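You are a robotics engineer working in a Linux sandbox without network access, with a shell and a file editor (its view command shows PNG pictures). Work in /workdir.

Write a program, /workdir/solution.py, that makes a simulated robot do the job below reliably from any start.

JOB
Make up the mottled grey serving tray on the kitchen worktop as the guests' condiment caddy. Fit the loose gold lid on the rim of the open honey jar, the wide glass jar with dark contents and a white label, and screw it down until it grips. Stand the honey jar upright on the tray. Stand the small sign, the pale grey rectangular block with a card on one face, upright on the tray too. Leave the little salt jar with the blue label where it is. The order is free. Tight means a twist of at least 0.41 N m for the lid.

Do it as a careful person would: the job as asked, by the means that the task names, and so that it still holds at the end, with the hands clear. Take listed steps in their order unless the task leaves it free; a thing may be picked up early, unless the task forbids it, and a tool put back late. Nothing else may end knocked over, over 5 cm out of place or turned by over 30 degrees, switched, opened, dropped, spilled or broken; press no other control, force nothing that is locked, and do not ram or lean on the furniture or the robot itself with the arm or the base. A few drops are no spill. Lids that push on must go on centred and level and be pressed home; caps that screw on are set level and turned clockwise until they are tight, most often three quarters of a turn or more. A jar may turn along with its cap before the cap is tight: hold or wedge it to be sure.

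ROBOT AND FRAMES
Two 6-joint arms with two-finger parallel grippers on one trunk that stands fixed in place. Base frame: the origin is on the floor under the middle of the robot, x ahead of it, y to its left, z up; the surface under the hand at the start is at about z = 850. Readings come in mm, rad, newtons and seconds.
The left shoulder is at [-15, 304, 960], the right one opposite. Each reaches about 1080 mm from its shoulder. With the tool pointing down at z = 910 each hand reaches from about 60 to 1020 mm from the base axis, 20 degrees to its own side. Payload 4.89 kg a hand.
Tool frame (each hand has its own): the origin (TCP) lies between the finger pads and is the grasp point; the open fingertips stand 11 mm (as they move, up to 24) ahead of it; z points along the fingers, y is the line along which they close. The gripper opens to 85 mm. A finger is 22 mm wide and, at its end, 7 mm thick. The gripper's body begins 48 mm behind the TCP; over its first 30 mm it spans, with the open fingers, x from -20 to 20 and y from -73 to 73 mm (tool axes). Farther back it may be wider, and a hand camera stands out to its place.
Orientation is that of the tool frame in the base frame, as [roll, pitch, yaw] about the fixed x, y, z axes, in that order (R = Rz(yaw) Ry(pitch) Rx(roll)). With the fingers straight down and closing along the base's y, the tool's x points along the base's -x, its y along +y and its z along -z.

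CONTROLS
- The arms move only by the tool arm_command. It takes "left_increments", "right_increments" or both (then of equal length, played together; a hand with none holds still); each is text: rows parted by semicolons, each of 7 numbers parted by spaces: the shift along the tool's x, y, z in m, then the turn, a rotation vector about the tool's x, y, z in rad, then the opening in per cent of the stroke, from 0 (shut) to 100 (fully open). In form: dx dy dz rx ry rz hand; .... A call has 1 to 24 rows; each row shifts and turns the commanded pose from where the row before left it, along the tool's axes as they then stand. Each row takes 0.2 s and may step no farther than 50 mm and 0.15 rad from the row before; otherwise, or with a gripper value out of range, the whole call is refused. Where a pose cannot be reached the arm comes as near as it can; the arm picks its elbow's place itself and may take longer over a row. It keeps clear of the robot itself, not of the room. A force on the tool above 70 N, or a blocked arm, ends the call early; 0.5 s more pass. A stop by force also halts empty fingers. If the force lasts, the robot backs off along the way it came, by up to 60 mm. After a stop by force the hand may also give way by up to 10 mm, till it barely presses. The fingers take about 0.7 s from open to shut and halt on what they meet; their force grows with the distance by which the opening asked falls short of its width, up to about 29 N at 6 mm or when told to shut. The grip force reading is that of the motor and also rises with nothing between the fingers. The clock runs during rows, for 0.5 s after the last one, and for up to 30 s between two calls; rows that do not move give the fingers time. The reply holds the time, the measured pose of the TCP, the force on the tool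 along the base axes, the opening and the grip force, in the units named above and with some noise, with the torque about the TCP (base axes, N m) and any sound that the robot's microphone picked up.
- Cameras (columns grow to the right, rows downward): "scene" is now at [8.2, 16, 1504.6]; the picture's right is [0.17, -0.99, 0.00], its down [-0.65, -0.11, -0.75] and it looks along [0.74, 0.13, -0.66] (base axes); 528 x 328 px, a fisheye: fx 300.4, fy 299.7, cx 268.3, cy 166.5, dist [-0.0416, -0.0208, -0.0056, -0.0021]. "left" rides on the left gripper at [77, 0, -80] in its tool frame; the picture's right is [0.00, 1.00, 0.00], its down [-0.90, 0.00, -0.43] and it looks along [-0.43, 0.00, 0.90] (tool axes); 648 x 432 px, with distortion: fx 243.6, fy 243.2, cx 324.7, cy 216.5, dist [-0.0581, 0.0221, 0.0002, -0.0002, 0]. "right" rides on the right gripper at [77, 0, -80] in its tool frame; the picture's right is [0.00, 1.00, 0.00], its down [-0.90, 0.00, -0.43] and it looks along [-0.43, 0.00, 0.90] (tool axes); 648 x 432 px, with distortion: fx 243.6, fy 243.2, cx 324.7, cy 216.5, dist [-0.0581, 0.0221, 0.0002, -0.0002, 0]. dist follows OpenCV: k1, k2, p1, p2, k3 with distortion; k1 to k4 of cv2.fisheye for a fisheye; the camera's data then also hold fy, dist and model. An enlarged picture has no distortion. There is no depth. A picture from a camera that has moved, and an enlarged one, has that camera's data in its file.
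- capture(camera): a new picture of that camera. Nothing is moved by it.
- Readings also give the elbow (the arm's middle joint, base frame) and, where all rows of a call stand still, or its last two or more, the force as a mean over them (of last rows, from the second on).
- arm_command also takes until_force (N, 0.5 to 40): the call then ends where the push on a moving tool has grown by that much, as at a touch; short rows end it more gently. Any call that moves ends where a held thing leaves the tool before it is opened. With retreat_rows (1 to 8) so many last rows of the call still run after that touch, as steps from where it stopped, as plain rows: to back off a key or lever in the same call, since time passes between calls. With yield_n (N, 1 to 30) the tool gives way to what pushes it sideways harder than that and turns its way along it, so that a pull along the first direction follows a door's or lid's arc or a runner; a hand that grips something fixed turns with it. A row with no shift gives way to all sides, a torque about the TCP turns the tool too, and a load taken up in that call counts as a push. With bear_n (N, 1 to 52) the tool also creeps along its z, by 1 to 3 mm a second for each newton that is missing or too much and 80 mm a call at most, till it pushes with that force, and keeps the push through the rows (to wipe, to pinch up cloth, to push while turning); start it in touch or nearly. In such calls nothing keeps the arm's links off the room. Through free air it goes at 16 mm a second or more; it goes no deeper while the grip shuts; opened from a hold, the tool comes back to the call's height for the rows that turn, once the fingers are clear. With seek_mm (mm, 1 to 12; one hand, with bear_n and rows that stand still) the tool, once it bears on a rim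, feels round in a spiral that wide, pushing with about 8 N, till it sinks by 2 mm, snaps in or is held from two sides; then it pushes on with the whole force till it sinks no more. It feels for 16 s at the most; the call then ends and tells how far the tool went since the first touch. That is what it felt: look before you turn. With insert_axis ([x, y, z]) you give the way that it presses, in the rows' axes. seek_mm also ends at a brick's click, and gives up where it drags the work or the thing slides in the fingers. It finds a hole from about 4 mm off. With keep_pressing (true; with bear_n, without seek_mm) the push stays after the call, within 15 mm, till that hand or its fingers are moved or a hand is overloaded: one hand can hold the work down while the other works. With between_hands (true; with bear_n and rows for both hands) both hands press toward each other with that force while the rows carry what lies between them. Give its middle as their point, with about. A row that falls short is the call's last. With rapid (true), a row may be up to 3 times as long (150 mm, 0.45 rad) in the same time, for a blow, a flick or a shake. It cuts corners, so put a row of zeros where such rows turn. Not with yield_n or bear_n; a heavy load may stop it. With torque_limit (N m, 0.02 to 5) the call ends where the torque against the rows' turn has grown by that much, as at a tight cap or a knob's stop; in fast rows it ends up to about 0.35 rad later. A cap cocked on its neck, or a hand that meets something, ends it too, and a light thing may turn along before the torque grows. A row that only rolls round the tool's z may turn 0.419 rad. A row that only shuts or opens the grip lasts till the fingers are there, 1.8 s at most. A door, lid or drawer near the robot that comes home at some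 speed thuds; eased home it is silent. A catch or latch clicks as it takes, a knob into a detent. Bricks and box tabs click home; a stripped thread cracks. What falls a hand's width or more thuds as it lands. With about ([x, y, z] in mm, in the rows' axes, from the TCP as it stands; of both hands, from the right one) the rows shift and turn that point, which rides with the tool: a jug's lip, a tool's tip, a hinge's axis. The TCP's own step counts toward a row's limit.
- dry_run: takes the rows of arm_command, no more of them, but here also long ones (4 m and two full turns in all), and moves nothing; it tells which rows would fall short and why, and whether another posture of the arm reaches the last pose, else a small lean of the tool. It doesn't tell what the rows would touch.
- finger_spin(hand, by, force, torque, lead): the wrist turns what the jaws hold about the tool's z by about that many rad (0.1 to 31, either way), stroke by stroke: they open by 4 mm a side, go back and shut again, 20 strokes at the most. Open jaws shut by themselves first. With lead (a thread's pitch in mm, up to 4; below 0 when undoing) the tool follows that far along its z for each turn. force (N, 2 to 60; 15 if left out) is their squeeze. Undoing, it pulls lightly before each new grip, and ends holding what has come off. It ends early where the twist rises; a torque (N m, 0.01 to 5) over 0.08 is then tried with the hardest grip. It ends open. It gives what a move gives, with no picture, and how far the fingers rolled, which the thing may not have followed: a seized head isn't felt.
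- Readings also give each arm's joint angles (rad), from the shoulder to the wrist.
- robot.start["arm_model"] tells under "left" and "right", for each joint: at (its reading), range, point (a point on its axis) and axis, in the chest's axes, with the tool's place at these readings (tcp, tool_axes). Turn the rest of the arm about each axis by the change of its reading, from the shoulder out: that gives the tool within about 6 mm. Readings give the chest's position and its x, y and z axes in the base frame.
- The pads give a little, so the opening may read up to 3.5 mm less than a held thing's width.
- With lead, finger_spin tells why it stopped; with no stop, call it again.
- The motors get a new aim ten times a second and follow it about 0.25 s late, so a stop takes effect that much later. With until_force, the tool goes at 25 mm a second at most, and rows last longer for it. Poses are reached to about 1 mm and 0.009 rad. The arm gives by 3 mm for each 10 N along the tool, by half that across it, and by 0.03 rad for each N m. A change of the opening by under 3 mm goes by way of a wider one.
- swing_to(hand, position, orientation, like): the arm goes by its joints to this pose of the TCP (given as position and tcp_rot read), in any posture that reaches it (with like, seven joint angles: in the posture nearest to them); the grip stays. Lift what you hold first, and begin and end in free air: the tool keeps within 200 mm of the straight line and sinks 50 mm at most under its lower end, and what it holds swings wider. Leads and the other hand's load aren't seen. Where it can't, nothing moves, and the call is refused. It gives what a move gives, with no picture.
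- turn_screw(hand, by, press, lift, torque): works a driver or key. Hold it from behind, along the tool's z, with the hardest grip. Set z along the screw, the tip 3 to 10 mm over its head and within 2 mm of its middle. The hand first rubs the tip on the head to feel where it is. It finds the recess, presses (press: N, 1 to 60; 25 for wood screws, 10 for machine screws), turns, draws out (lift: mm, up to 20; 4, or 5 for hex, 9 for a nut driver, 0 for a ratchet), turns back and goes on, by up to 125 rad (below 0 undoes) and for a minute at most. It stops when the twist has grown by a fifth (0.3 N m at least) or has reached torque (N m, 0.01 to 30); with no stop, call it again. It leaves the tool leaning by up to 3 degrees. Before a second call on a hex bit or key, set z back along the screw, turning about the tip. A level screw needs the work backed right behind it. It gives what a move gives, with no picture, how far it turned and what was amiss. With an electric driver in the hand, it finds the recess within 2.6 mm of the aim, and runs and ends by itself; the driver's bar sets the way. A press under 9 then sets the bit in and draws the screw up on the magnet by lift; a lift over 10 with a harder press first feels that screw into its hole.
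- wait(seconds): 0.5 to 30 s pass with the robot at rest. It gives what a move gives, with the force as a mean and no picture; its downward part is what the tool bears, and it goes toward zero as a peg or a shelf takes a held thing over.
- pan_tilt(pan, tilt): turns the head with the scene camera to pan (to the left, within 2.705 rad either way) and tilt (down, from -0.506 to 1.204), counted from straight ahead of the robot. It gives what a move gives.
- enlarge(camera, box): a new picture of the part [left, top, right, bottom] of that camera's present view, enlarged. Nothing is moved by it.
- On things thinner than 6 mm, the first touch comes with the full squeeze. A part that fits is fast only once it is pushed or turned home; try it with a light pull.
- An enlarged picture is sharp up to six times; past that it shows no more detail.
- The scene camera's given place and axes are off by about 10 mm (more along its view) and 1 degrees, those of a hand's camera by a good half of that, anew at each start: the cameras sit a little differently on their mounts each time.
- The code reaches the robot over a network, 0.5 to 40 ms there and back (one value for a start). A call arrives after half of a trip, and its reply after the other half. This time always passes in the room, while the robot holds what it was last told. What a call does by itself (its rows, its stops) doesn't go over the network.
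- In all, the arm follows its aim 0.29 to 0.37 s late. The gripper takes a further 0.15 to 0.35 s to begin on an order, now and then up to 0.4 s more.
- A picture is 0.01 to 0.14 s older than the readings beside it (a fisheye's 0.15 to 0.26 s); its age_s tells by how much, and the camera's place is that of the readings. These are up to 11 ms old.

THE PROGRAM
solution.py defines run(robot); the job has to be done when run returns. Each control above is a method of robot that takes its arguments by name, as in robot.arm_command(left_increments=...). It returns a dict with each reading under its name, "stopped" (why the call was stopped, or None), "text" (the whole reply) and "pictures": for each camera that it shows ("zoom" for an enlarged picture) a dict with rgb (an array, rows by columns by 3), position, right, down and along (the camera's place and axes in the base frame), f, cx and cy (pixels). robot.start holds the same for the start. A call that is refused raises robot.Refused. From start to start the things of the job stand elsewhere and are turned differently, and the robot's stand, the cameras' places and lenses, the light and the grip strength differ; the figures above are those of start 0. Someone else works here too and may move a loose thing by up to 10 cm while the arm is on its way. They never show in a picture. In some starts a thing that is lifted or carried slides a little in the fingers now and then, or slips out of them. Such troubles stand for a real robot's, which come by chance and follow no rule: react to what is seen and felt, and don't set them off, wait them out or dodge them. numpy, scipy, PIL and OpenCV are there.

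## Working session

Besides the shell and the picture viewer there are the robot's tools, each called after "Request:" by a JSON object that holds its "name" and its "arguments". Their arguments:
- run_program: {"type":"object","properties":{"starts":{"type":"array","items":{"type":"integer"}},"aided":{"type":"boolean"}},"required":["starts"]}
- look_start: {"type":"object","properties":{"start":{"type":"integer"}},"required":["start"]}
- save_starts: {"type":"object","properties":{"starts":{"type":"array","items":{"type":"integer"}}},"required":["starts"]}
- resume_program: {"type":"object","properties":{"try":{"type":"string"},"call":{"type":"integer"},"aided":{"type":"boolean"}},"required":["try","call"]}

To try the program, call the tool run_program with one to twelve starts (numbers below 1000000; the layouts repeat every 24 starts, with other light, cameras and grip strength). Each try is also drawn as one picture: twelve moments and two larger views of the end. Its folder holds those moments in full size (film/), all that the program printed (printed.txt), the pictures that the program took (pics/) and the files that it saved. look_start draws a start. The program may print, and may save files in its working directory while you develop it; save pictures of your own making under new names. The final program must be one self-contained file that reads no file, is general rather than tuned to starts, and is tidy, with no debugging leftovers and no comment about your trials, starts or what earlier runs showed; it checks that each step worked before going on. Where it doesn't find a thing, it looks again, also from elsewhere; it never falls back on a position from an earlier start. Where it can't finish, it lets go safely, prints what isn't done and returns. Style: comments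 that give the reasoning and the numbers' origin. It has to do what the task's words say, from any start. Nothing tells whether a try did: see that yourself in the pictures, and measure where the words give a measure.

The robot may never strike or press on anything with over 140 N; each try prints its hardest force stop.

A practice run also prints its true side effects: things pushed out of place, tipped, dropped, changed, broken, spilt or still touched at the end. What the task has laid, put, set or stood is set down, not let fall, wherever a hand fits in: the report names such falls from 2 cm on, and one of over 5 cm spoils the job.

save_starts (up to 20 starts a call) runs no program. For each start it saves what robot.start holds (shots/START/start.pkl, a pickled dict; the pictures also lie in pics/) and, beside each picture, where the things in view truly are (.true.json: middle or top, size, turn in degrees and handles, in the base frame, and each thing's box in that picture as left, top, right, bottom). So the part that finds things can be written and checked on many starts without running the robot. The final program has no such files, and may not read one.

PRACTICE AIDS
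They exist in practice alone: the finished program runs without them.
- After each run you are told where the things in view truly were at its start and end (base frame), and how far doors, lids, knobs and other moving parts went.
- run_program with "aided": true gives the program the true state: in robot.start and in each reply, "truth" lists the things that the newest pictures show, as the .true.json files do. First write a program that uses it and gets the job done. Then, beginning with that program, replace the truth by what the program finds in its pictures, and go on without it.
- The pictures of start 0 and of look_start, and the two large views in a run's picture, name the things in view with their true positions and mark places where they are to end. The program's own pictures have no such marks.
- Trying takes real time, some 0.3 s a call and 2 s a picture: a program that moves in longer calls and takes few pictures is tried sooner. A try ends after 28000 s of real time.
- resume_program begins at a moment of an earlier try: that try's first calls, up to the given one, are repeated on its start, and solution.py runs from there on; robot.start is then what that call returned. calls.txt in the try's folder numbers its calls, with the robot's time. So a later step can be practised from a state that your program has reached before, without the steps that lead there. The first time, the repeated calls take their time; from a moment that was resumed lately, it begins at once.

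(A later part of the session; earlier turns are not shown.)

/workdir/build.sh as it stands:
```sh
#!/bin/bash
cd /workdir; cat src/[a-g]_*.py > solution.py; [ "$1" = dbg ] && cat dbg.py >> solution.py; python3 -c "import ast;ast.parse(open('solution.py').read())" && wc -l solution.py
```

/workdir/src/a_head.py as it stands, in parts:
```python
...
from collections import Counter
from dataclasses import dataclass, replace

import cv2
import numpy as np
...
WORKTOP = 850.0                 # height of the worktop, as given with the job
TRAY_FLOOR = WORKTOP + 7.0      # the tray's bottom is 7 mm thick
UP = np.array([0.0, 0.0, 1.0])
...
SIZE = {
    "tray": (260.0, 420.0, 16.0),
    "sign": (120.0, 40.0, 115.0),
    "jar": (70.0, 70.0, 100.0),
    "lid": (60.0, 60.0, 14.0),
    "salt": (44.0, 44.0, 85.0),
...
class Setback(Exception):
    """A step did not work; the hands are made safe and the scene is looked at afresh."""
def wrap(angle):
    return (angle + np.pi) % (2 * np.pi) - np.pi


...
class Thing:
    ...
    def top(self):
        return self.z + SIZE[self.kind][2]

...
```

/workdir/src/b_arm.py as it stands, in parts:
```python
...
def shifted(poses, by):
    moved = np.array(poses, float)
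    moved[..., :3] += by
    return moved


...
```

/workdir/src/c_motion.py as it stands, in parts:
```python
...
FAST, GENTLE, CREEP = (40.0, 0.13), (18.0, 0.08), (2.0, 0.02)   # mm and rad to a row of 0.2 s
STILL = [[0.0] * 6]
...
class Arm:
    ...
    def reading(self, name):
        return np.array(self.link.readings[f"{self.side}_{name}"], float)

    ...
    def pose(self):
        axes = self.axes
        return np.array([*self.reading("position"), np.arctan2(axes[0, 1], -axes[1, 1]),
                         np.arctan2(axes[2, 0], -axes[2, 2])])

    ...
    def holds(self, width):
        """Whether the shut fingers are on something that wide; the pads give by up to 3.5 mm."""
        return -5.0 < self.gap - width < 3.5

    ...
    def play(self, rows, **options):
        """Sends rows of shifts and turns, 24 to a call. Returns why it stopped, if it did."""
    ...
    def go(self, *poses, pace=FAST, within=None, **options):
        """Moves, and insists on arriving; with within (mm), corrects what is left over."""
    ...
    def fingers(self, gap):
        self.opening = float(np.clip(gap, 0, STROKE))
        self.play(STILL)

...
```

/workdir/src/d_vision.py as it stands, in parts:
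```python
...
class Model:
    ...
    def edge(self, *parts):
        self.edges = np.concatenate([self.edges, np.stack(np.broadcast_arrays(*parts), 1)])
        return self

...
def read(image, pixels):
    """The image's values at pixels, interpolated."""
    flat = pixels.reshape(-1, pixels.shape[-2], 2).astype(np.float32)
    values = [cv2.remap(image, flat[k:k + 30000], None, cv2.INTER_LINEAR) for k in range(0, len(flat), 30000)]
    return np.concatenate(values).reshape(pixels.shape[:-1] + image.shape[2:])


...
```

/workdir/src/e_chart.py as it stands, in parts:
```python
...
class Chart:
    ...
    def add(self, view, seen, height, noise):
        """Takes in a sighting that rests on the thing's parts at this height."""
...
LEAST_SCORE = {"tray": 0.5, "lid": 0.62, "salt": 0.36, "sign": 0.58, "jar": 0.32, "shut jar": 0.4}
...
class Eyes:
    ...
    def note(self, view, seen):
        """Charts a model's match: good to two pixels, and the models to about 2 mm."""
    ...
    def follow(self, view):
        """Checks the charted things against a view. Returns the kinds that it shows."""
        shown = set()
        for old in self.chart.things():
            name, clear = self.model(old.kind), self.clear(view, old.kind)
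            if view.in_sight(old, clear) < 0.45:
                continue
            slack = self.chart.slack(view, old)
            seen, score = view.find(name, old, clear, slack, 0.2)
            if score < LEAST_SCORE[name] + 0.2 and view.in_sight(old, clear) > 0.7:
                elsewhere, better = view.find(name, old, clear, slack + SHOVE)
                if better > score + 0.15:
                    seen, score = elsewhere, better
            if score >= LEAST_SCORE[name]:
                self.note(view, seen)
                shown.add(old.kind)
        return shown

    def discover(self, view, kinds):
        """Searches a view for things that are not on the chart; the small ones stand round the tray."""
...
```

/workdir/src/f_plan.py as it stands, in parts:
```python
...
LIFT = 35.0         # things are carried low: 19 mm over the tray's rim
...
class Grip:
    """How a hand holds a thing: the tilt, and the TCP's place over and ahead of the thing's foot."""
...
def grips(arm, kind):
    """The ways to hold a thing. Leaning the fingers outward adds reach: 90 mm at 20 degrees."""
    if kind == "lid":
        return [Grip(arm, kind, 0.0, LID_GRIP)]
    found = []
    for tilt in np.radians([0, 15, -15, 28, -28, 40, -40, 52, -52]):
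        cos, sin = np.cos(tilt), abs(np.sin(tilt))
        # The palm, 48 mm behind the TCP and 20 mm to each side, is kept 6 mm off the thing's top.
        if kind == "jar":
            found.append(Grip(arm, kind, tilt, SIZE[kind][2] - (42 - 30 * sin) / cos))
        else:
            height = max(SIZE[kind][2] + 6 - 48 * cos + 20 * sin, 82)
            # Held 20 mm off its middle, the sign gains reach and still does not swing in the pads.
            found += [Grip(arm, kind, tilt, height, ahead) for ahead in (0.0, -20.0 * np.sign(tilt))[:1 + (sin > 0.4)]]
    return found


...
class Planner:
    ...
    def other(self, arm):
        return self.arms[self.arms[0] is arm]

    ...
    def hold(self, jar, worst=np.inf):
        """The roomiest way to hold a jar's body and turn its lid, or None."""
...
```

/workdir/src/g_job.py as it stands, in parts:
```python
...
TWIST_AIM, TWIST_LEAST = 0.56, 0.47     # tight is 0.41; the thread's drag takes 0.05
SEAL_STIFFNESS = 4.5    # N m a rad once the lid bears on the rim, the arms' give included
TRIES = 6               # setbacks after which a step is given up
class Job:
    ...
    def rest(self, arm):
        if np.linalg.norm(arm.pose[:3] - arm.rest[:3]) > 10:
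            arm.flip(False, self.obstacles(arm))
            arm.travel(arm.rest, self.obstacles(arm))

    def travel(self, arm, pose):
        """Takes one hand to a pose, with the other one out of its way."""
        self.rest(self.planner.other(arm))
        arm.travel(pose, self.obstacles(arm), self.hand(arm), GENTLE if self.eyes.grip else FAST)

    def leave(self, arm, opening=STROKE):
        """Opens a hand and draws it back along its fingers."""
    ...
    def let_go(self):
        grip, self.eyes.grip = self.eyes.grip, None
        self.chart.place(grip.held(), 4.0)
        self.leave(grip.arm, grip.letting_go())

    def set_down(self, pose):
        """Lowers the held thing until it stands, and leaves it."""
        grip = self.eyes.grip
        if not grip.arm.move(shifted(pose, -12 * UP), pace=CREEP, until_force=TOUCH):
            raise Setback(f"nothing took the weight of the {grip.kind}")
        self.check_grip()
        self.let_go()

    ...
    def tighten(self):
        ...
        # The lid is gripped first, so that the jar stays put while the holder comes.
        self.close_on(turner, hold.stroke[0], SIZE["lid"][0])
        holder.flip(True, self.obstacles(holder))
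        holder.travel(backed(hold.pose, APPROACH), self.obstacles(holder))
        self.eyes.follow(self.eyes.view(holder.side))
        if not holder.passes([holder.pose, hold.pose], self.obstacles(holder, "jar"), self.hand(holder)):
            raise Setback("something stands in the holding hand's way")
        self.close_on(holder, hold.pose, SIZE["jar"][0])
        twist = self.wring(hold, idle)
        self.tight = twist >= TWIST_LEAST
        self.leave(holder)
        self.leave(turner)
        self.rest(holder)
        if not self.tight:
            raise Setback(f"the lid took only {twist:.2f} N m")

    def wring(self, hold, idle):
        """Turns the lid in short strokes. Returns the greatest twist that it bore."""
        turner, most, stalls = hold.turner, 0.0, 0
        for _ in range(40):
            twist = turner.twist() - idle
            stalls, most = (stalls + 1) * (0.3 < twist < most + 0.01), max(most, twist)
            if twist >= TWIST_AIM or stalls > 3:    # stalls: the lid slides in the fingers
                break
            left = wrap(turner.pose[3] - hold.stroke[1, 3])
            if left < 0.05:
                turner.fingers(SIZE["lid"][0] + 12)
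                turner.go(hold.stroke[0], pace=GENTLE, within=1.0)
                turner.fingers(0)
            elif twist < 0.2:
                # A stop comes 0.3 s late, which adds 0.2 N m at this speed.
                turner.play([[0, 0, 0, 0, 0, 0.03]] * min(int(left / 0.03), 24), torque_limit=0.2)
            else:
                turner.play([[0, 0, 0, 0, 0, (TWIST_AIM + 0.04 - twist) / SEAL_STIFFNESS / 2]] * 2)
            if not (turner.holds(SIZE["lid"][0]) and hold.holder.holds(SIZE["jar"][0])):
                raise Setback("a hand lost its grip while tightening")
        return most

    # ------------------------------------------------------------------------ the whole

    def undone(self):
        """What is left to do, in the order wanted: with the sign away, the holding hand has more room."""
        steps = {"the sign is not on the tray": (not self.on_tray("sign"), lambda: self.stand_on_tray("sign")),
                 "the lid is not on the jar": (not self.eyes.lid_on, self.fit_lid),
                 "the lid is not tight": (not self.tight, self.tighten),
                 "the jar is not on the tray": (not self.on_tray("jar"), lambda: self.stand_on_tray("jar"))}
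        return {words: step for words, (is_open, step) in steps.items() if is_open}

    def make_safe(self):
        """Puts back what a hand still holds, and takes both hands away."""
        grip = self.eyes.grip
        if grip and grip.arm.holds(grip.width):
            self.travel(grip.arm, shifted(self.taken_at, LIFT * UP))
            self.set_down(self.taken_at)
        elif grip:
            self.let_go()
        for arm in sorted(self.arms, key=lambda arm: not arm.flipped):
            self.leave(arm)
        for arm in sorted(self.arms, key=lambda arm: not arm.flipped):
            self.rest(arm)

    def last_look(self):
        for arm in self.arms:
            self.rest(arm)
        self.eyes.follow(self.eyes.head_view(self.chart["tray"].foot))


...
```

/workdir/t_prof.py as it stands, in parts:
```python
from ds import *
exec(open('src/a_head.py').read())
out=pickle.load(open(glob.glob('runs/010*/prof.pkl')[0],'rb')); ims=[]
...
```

```bash
cd /workdir && python3 - <<'EOF'
import re
def sub(path, old, new):
    s=open(path).read(); assert s.count(old)==1, (path, old, s.count(old)); open(path,'w').write(s.replace(old,new))
sub('src/a_head.py','''TRAY_FLOOR = WORKTOP + 7.0      # the tray's bottom is 7 mm thick''','''TRAY_FLOOR = WORKTOP + 4.0      # the tray's bottom is 4 mm thick''')
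sub('src/f_plan.py','''        # The palm, 48 mm behind the TCP and 20 mm to each side, is kept 6 mm off the thing's top.
        if kind == "jar":
            found.append(Grip(arm, kind, tilt, SIZE[kind][2] - (42 - 30 * sin) / cos))
        else:
            height = max(SIZE[kind][2] + 6 - 48 * cos + 20 * sin, 82)
''','''        if kind == "jar":
            # The palm, 48 mm behind the TCP, is kept 6 mm off the lid's edge.
            found.append(Grip(arm, kind, tilt, SIZE[kind][2] - (42 - 30 * sin) / cos))
        else:
            # From 28 mm behind the TCP on, and 14 mm to each side, the fingers' links would meet the sign.
            height = SIZE[kind][2] - 24 * cos + 14 * sin
''')
s=open('src/g_job.py').read()
a=s.index('        twist = self.wring(hold, idle)'); b=s.index('    # ------------------------------------------------------------------------ the whole')
s=s[:a]+'''        twist = self.wring(hold, idle)
        self.tight = twist >= TWIST_LEAST
        for arm in (turner, holder):
            self.leave(arm)
            self.rest(arm)
        if not self.tight:
            raise Setback(f"the lid took only {twist:.2f} N m")

    def wring(self, hold, idle):
        """Turns the lid in small steps and returns the greatest twist that it bore.

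        The twist is read at rest after each step, since a stop by torque comes too late
        for so stiff a seal, and unloads the arm before it can be read.
        """
        turner, twist, most, stalls = hold.turner, 0.0, 0.0, 0
        for _ in range(100):
            if wrap(turner.pose[3] - hold.stroke[1, 3]) < 0:
                turner.fingers(SIZE["lid"][0] + 12)
                turner.go(hold.stroke[0], pace=GENTLE, within=1.0)
                turner.fingers(0)
            turner.play([[0, 0, 0, 0, 0, np.clip((TWIST_AIM + 0.04 - twist) / SEAL_STIFFNESS, 0.012, 0.06)]] + STILL)
            if not (turner.holds(SIZE["lid"][0]) and hold.holder.holds(SIZE["jar"][0])):
                raise Setback("a hand lost its grip while tightening")
            twist = turner.reading("moment")[2] - idle
            if twist > 0.3:
                twist = turner.twist() - idle
                stalls = stalls + 1 if twist < most + 0.01 else 0     # the lid slides in the fingers
                most = max(most, twist)
                if twist >= TWIST_AIM or stalls > 3:
                    break
        return most

'''+s[b:]
s=s.replace("SEAL_STIFFNESS = 4.5 ","SEAL_STIFFNESS = 5.7 ")
a=s.index('    def make_safe(self):'); b=s.index('    def last_look')
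s=s[:a]+'''    def put_back(self):
        """Stands a held thing where it was picked up."""
        grip = self.eyes.grip
        if grip and grip.arm.holds(grip.width):
            self.travel(grip.arm, shifted(self.taken_at, LIFT * UP))
            self.set_down(self.taken_at)
        elif grip:
            self.let_go()

    def make_safe(self):
        """Empties the hands and takes both away; one that is hemmed in tries again after the other."""
        arms = sorted(self.arms, key=lambda arm: arm.flipped)
        steps = [self.put_back] + [partial(step, arm) for step in (self.leave, self.rest, self.rest) for arm in arms]
        for step in steps:
            try:
                step()
            except Setback as setback:
                print(f"Setback: {setback}.")

'''+s[b:]
open('src/g_job.py','w').write(s)
sub('src/a_head.py','from dataclasses import dataclass, replace\n','from dataclasses import dataclass, replace\nfrom functools import partial\n')
sub('src/e_chart.py','''            if score >= LEAST_SCORE[name]:
                self.note(view, seen)
                shown.add(old.kind)
''','''            if score >= LEAST_SCORE[name]:
                self.note(view, seen)
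            # Right where a thing is expected a chance match is unlikely, so less will do there.
            if score >= LEAST_SCORE[name] * (0.7 if np.linalg.norm(seen.foot - old.foot) < slack else 1):
                shown.add(old.kind)
''')
EOF
./build.sh dbg; OMP_NUM_THREADS=1 timeout 500 python3 plib.py - 0 24 2>&1 | cut -c1-200 | tail -30
```

```text
1659 solution.py
 0 STAGE-sign[l t-40 a0 w2 turn-12 (903,-2)->(855,-71)] sign[r t-40 a0 w2 turn-30 m48] hold[l h-83 t78 z40 c0.2] jar[r t-40 a0 w3 turn0 m41] 5s
 1 sign[r t-28 a0 w2 turn-18 m47] hold[l h-60 t78 z50 c0.4] jar[r t-15 a0 w2 turn-15 m41] 4s
 2 sign[r t40 a0 w2 turn-28 m53] hold[l h-53 t78 z40 c1.0] jar[r t-28 a0 w3 turn0 m40] 2s
 3 sign[r t-40 a0 w2 turn-24 m47] OPEN-MOVE[r t-15 a0 w2 turn0 (890,-155)->(861,-152)] hold[l h-53 t78 z50 c1.0] jar[r t-28 a0 w3 turn-15 m41] 4s
 4 sign[r t40 a0 w2 turn-5 m52] hold[l h-68 t78 z40 c0.2] jar[r t-28 a0 w2 turn-15 m45] 3s
 5 STAGE-sign[l t-28 a0 w2 turn-14 (871,24)->(825,-35)] sign[r t-28 a0 w2 turn-90 m46] hold[l h-83 t78 z40 c0.2] jar[r t-40 a0 w3 turn0 m40] 5s
 6 sign[r t-52 a20 w2 turn-3 m49] hold[l h-68 t78 z40 c0.6] jar[r t-28 a0 w2 turn-15 m61] 3s
 7 sign[r t-52 a0 w2 turn-1 m47] hold[l h-83 t78 z40 c0.2] jar[r t-28 a0 w2 turn0 m41] 3s
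 8 sign[r t-28 a0 w2 turn-17 m54] hold[l h-83 t78 z40 c0.2] jar[r t-15 a0 w2 turn-30 m46] 6s
 9 sign[r t-28 a0 w2 turn-30 m49] hold[l h-75 t78 z40 c0.2] jar[r t-40 a0 w4 turn-15 m41] 3s
10 sign[r t-28 a0 w2 turn-28 m46] hold[l h-83 t78 z40 c0.2] jar[r t-15 a0 w2 turn-15 m46] 6s
11 sign[r t-40 a0 w2 turn-9 m48] hold[l h-75 t78 z40 c0.2] jar[r t-28 a0 w2 turn-30 m41] 4s
12 sign[r t-40 a0 w2 turn-18 m52] hold[l h-75 t78 z40 c0.2] jar[r t-28 a0 w2 turn-15 m46] 4s
13 sign[l t-28 a0 w2 turn21 m49] hold[r h75 t78 z50 c0.2] jar[l t-28 a0 w3 turn15 m45] 8s
14 sign[r t-28 a0 w2 turn-5 m52] hold[l h-75 t78 z40 c0.2] jar[r t-15 a0 w2 turn-15 m40] 5s
15 sign[r t-52 a0 w2 turn11 m47] hold[l h-83 t78 z40 c0.2] jar[r t-28 a0 w2 turn0 m41] 3s
16 sign[l t-28 a0 w2 turn-14 m52] MOVE[l t0 a0 w2 turn0 (694,412)->(680,390)] hold[r h60 t78 z40 c1.0] jar[l t-15 a0 w2 turn0 m45] 9s
17 sign[r t-40 a0 w2 turn-3 m57] hold[l h-75 t78 z40 c0.2] jar[r t-28 a0 w3 turn-15 m41] 3s
18 sign[r t-40 a0 w2 turn-18 m48] hold[l h-75 t78 z40 c0.2] jar[r t-28 a0 w2 turn0 m41] 4s
19 sign[r t-40 a0 w2 turn-9 m53] hold[l h-75 t78 z40 c0.2] jar[r t-28 a0 w2 turn-15 m40] 3s
20 STAGE-sign[l t-40 a0 w2 turn-12 (887,56)->(855,0)] sign[r t-40 a0 w2 turn-30 m52] hold[l h-75 t78 z40 c0.2] jar[r t-28 a0 w2 turn-15 m45] 9s
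21 sign[l t-28 a0 w2 turn-1 m47] hold[r h82 t78 z40 c0.2] jar[l t-15 a0 w2 turn0 m40] 8s
22 sign[l t-15 a0 w2 turn-9 m50] MOVE[l t0 a0 w2 turn0 (686,276)->(620,300)] hold[r h45 t78 z40 c1.0] jar[l t-28 a0 w3 turn30 m45] 10s
23 sign[l t-15 a0 w2 turn-21 m47] hold[r h82 t78 z50 c0.2] jar[l t0 a0 w2 turn-15 m45] 9s
```

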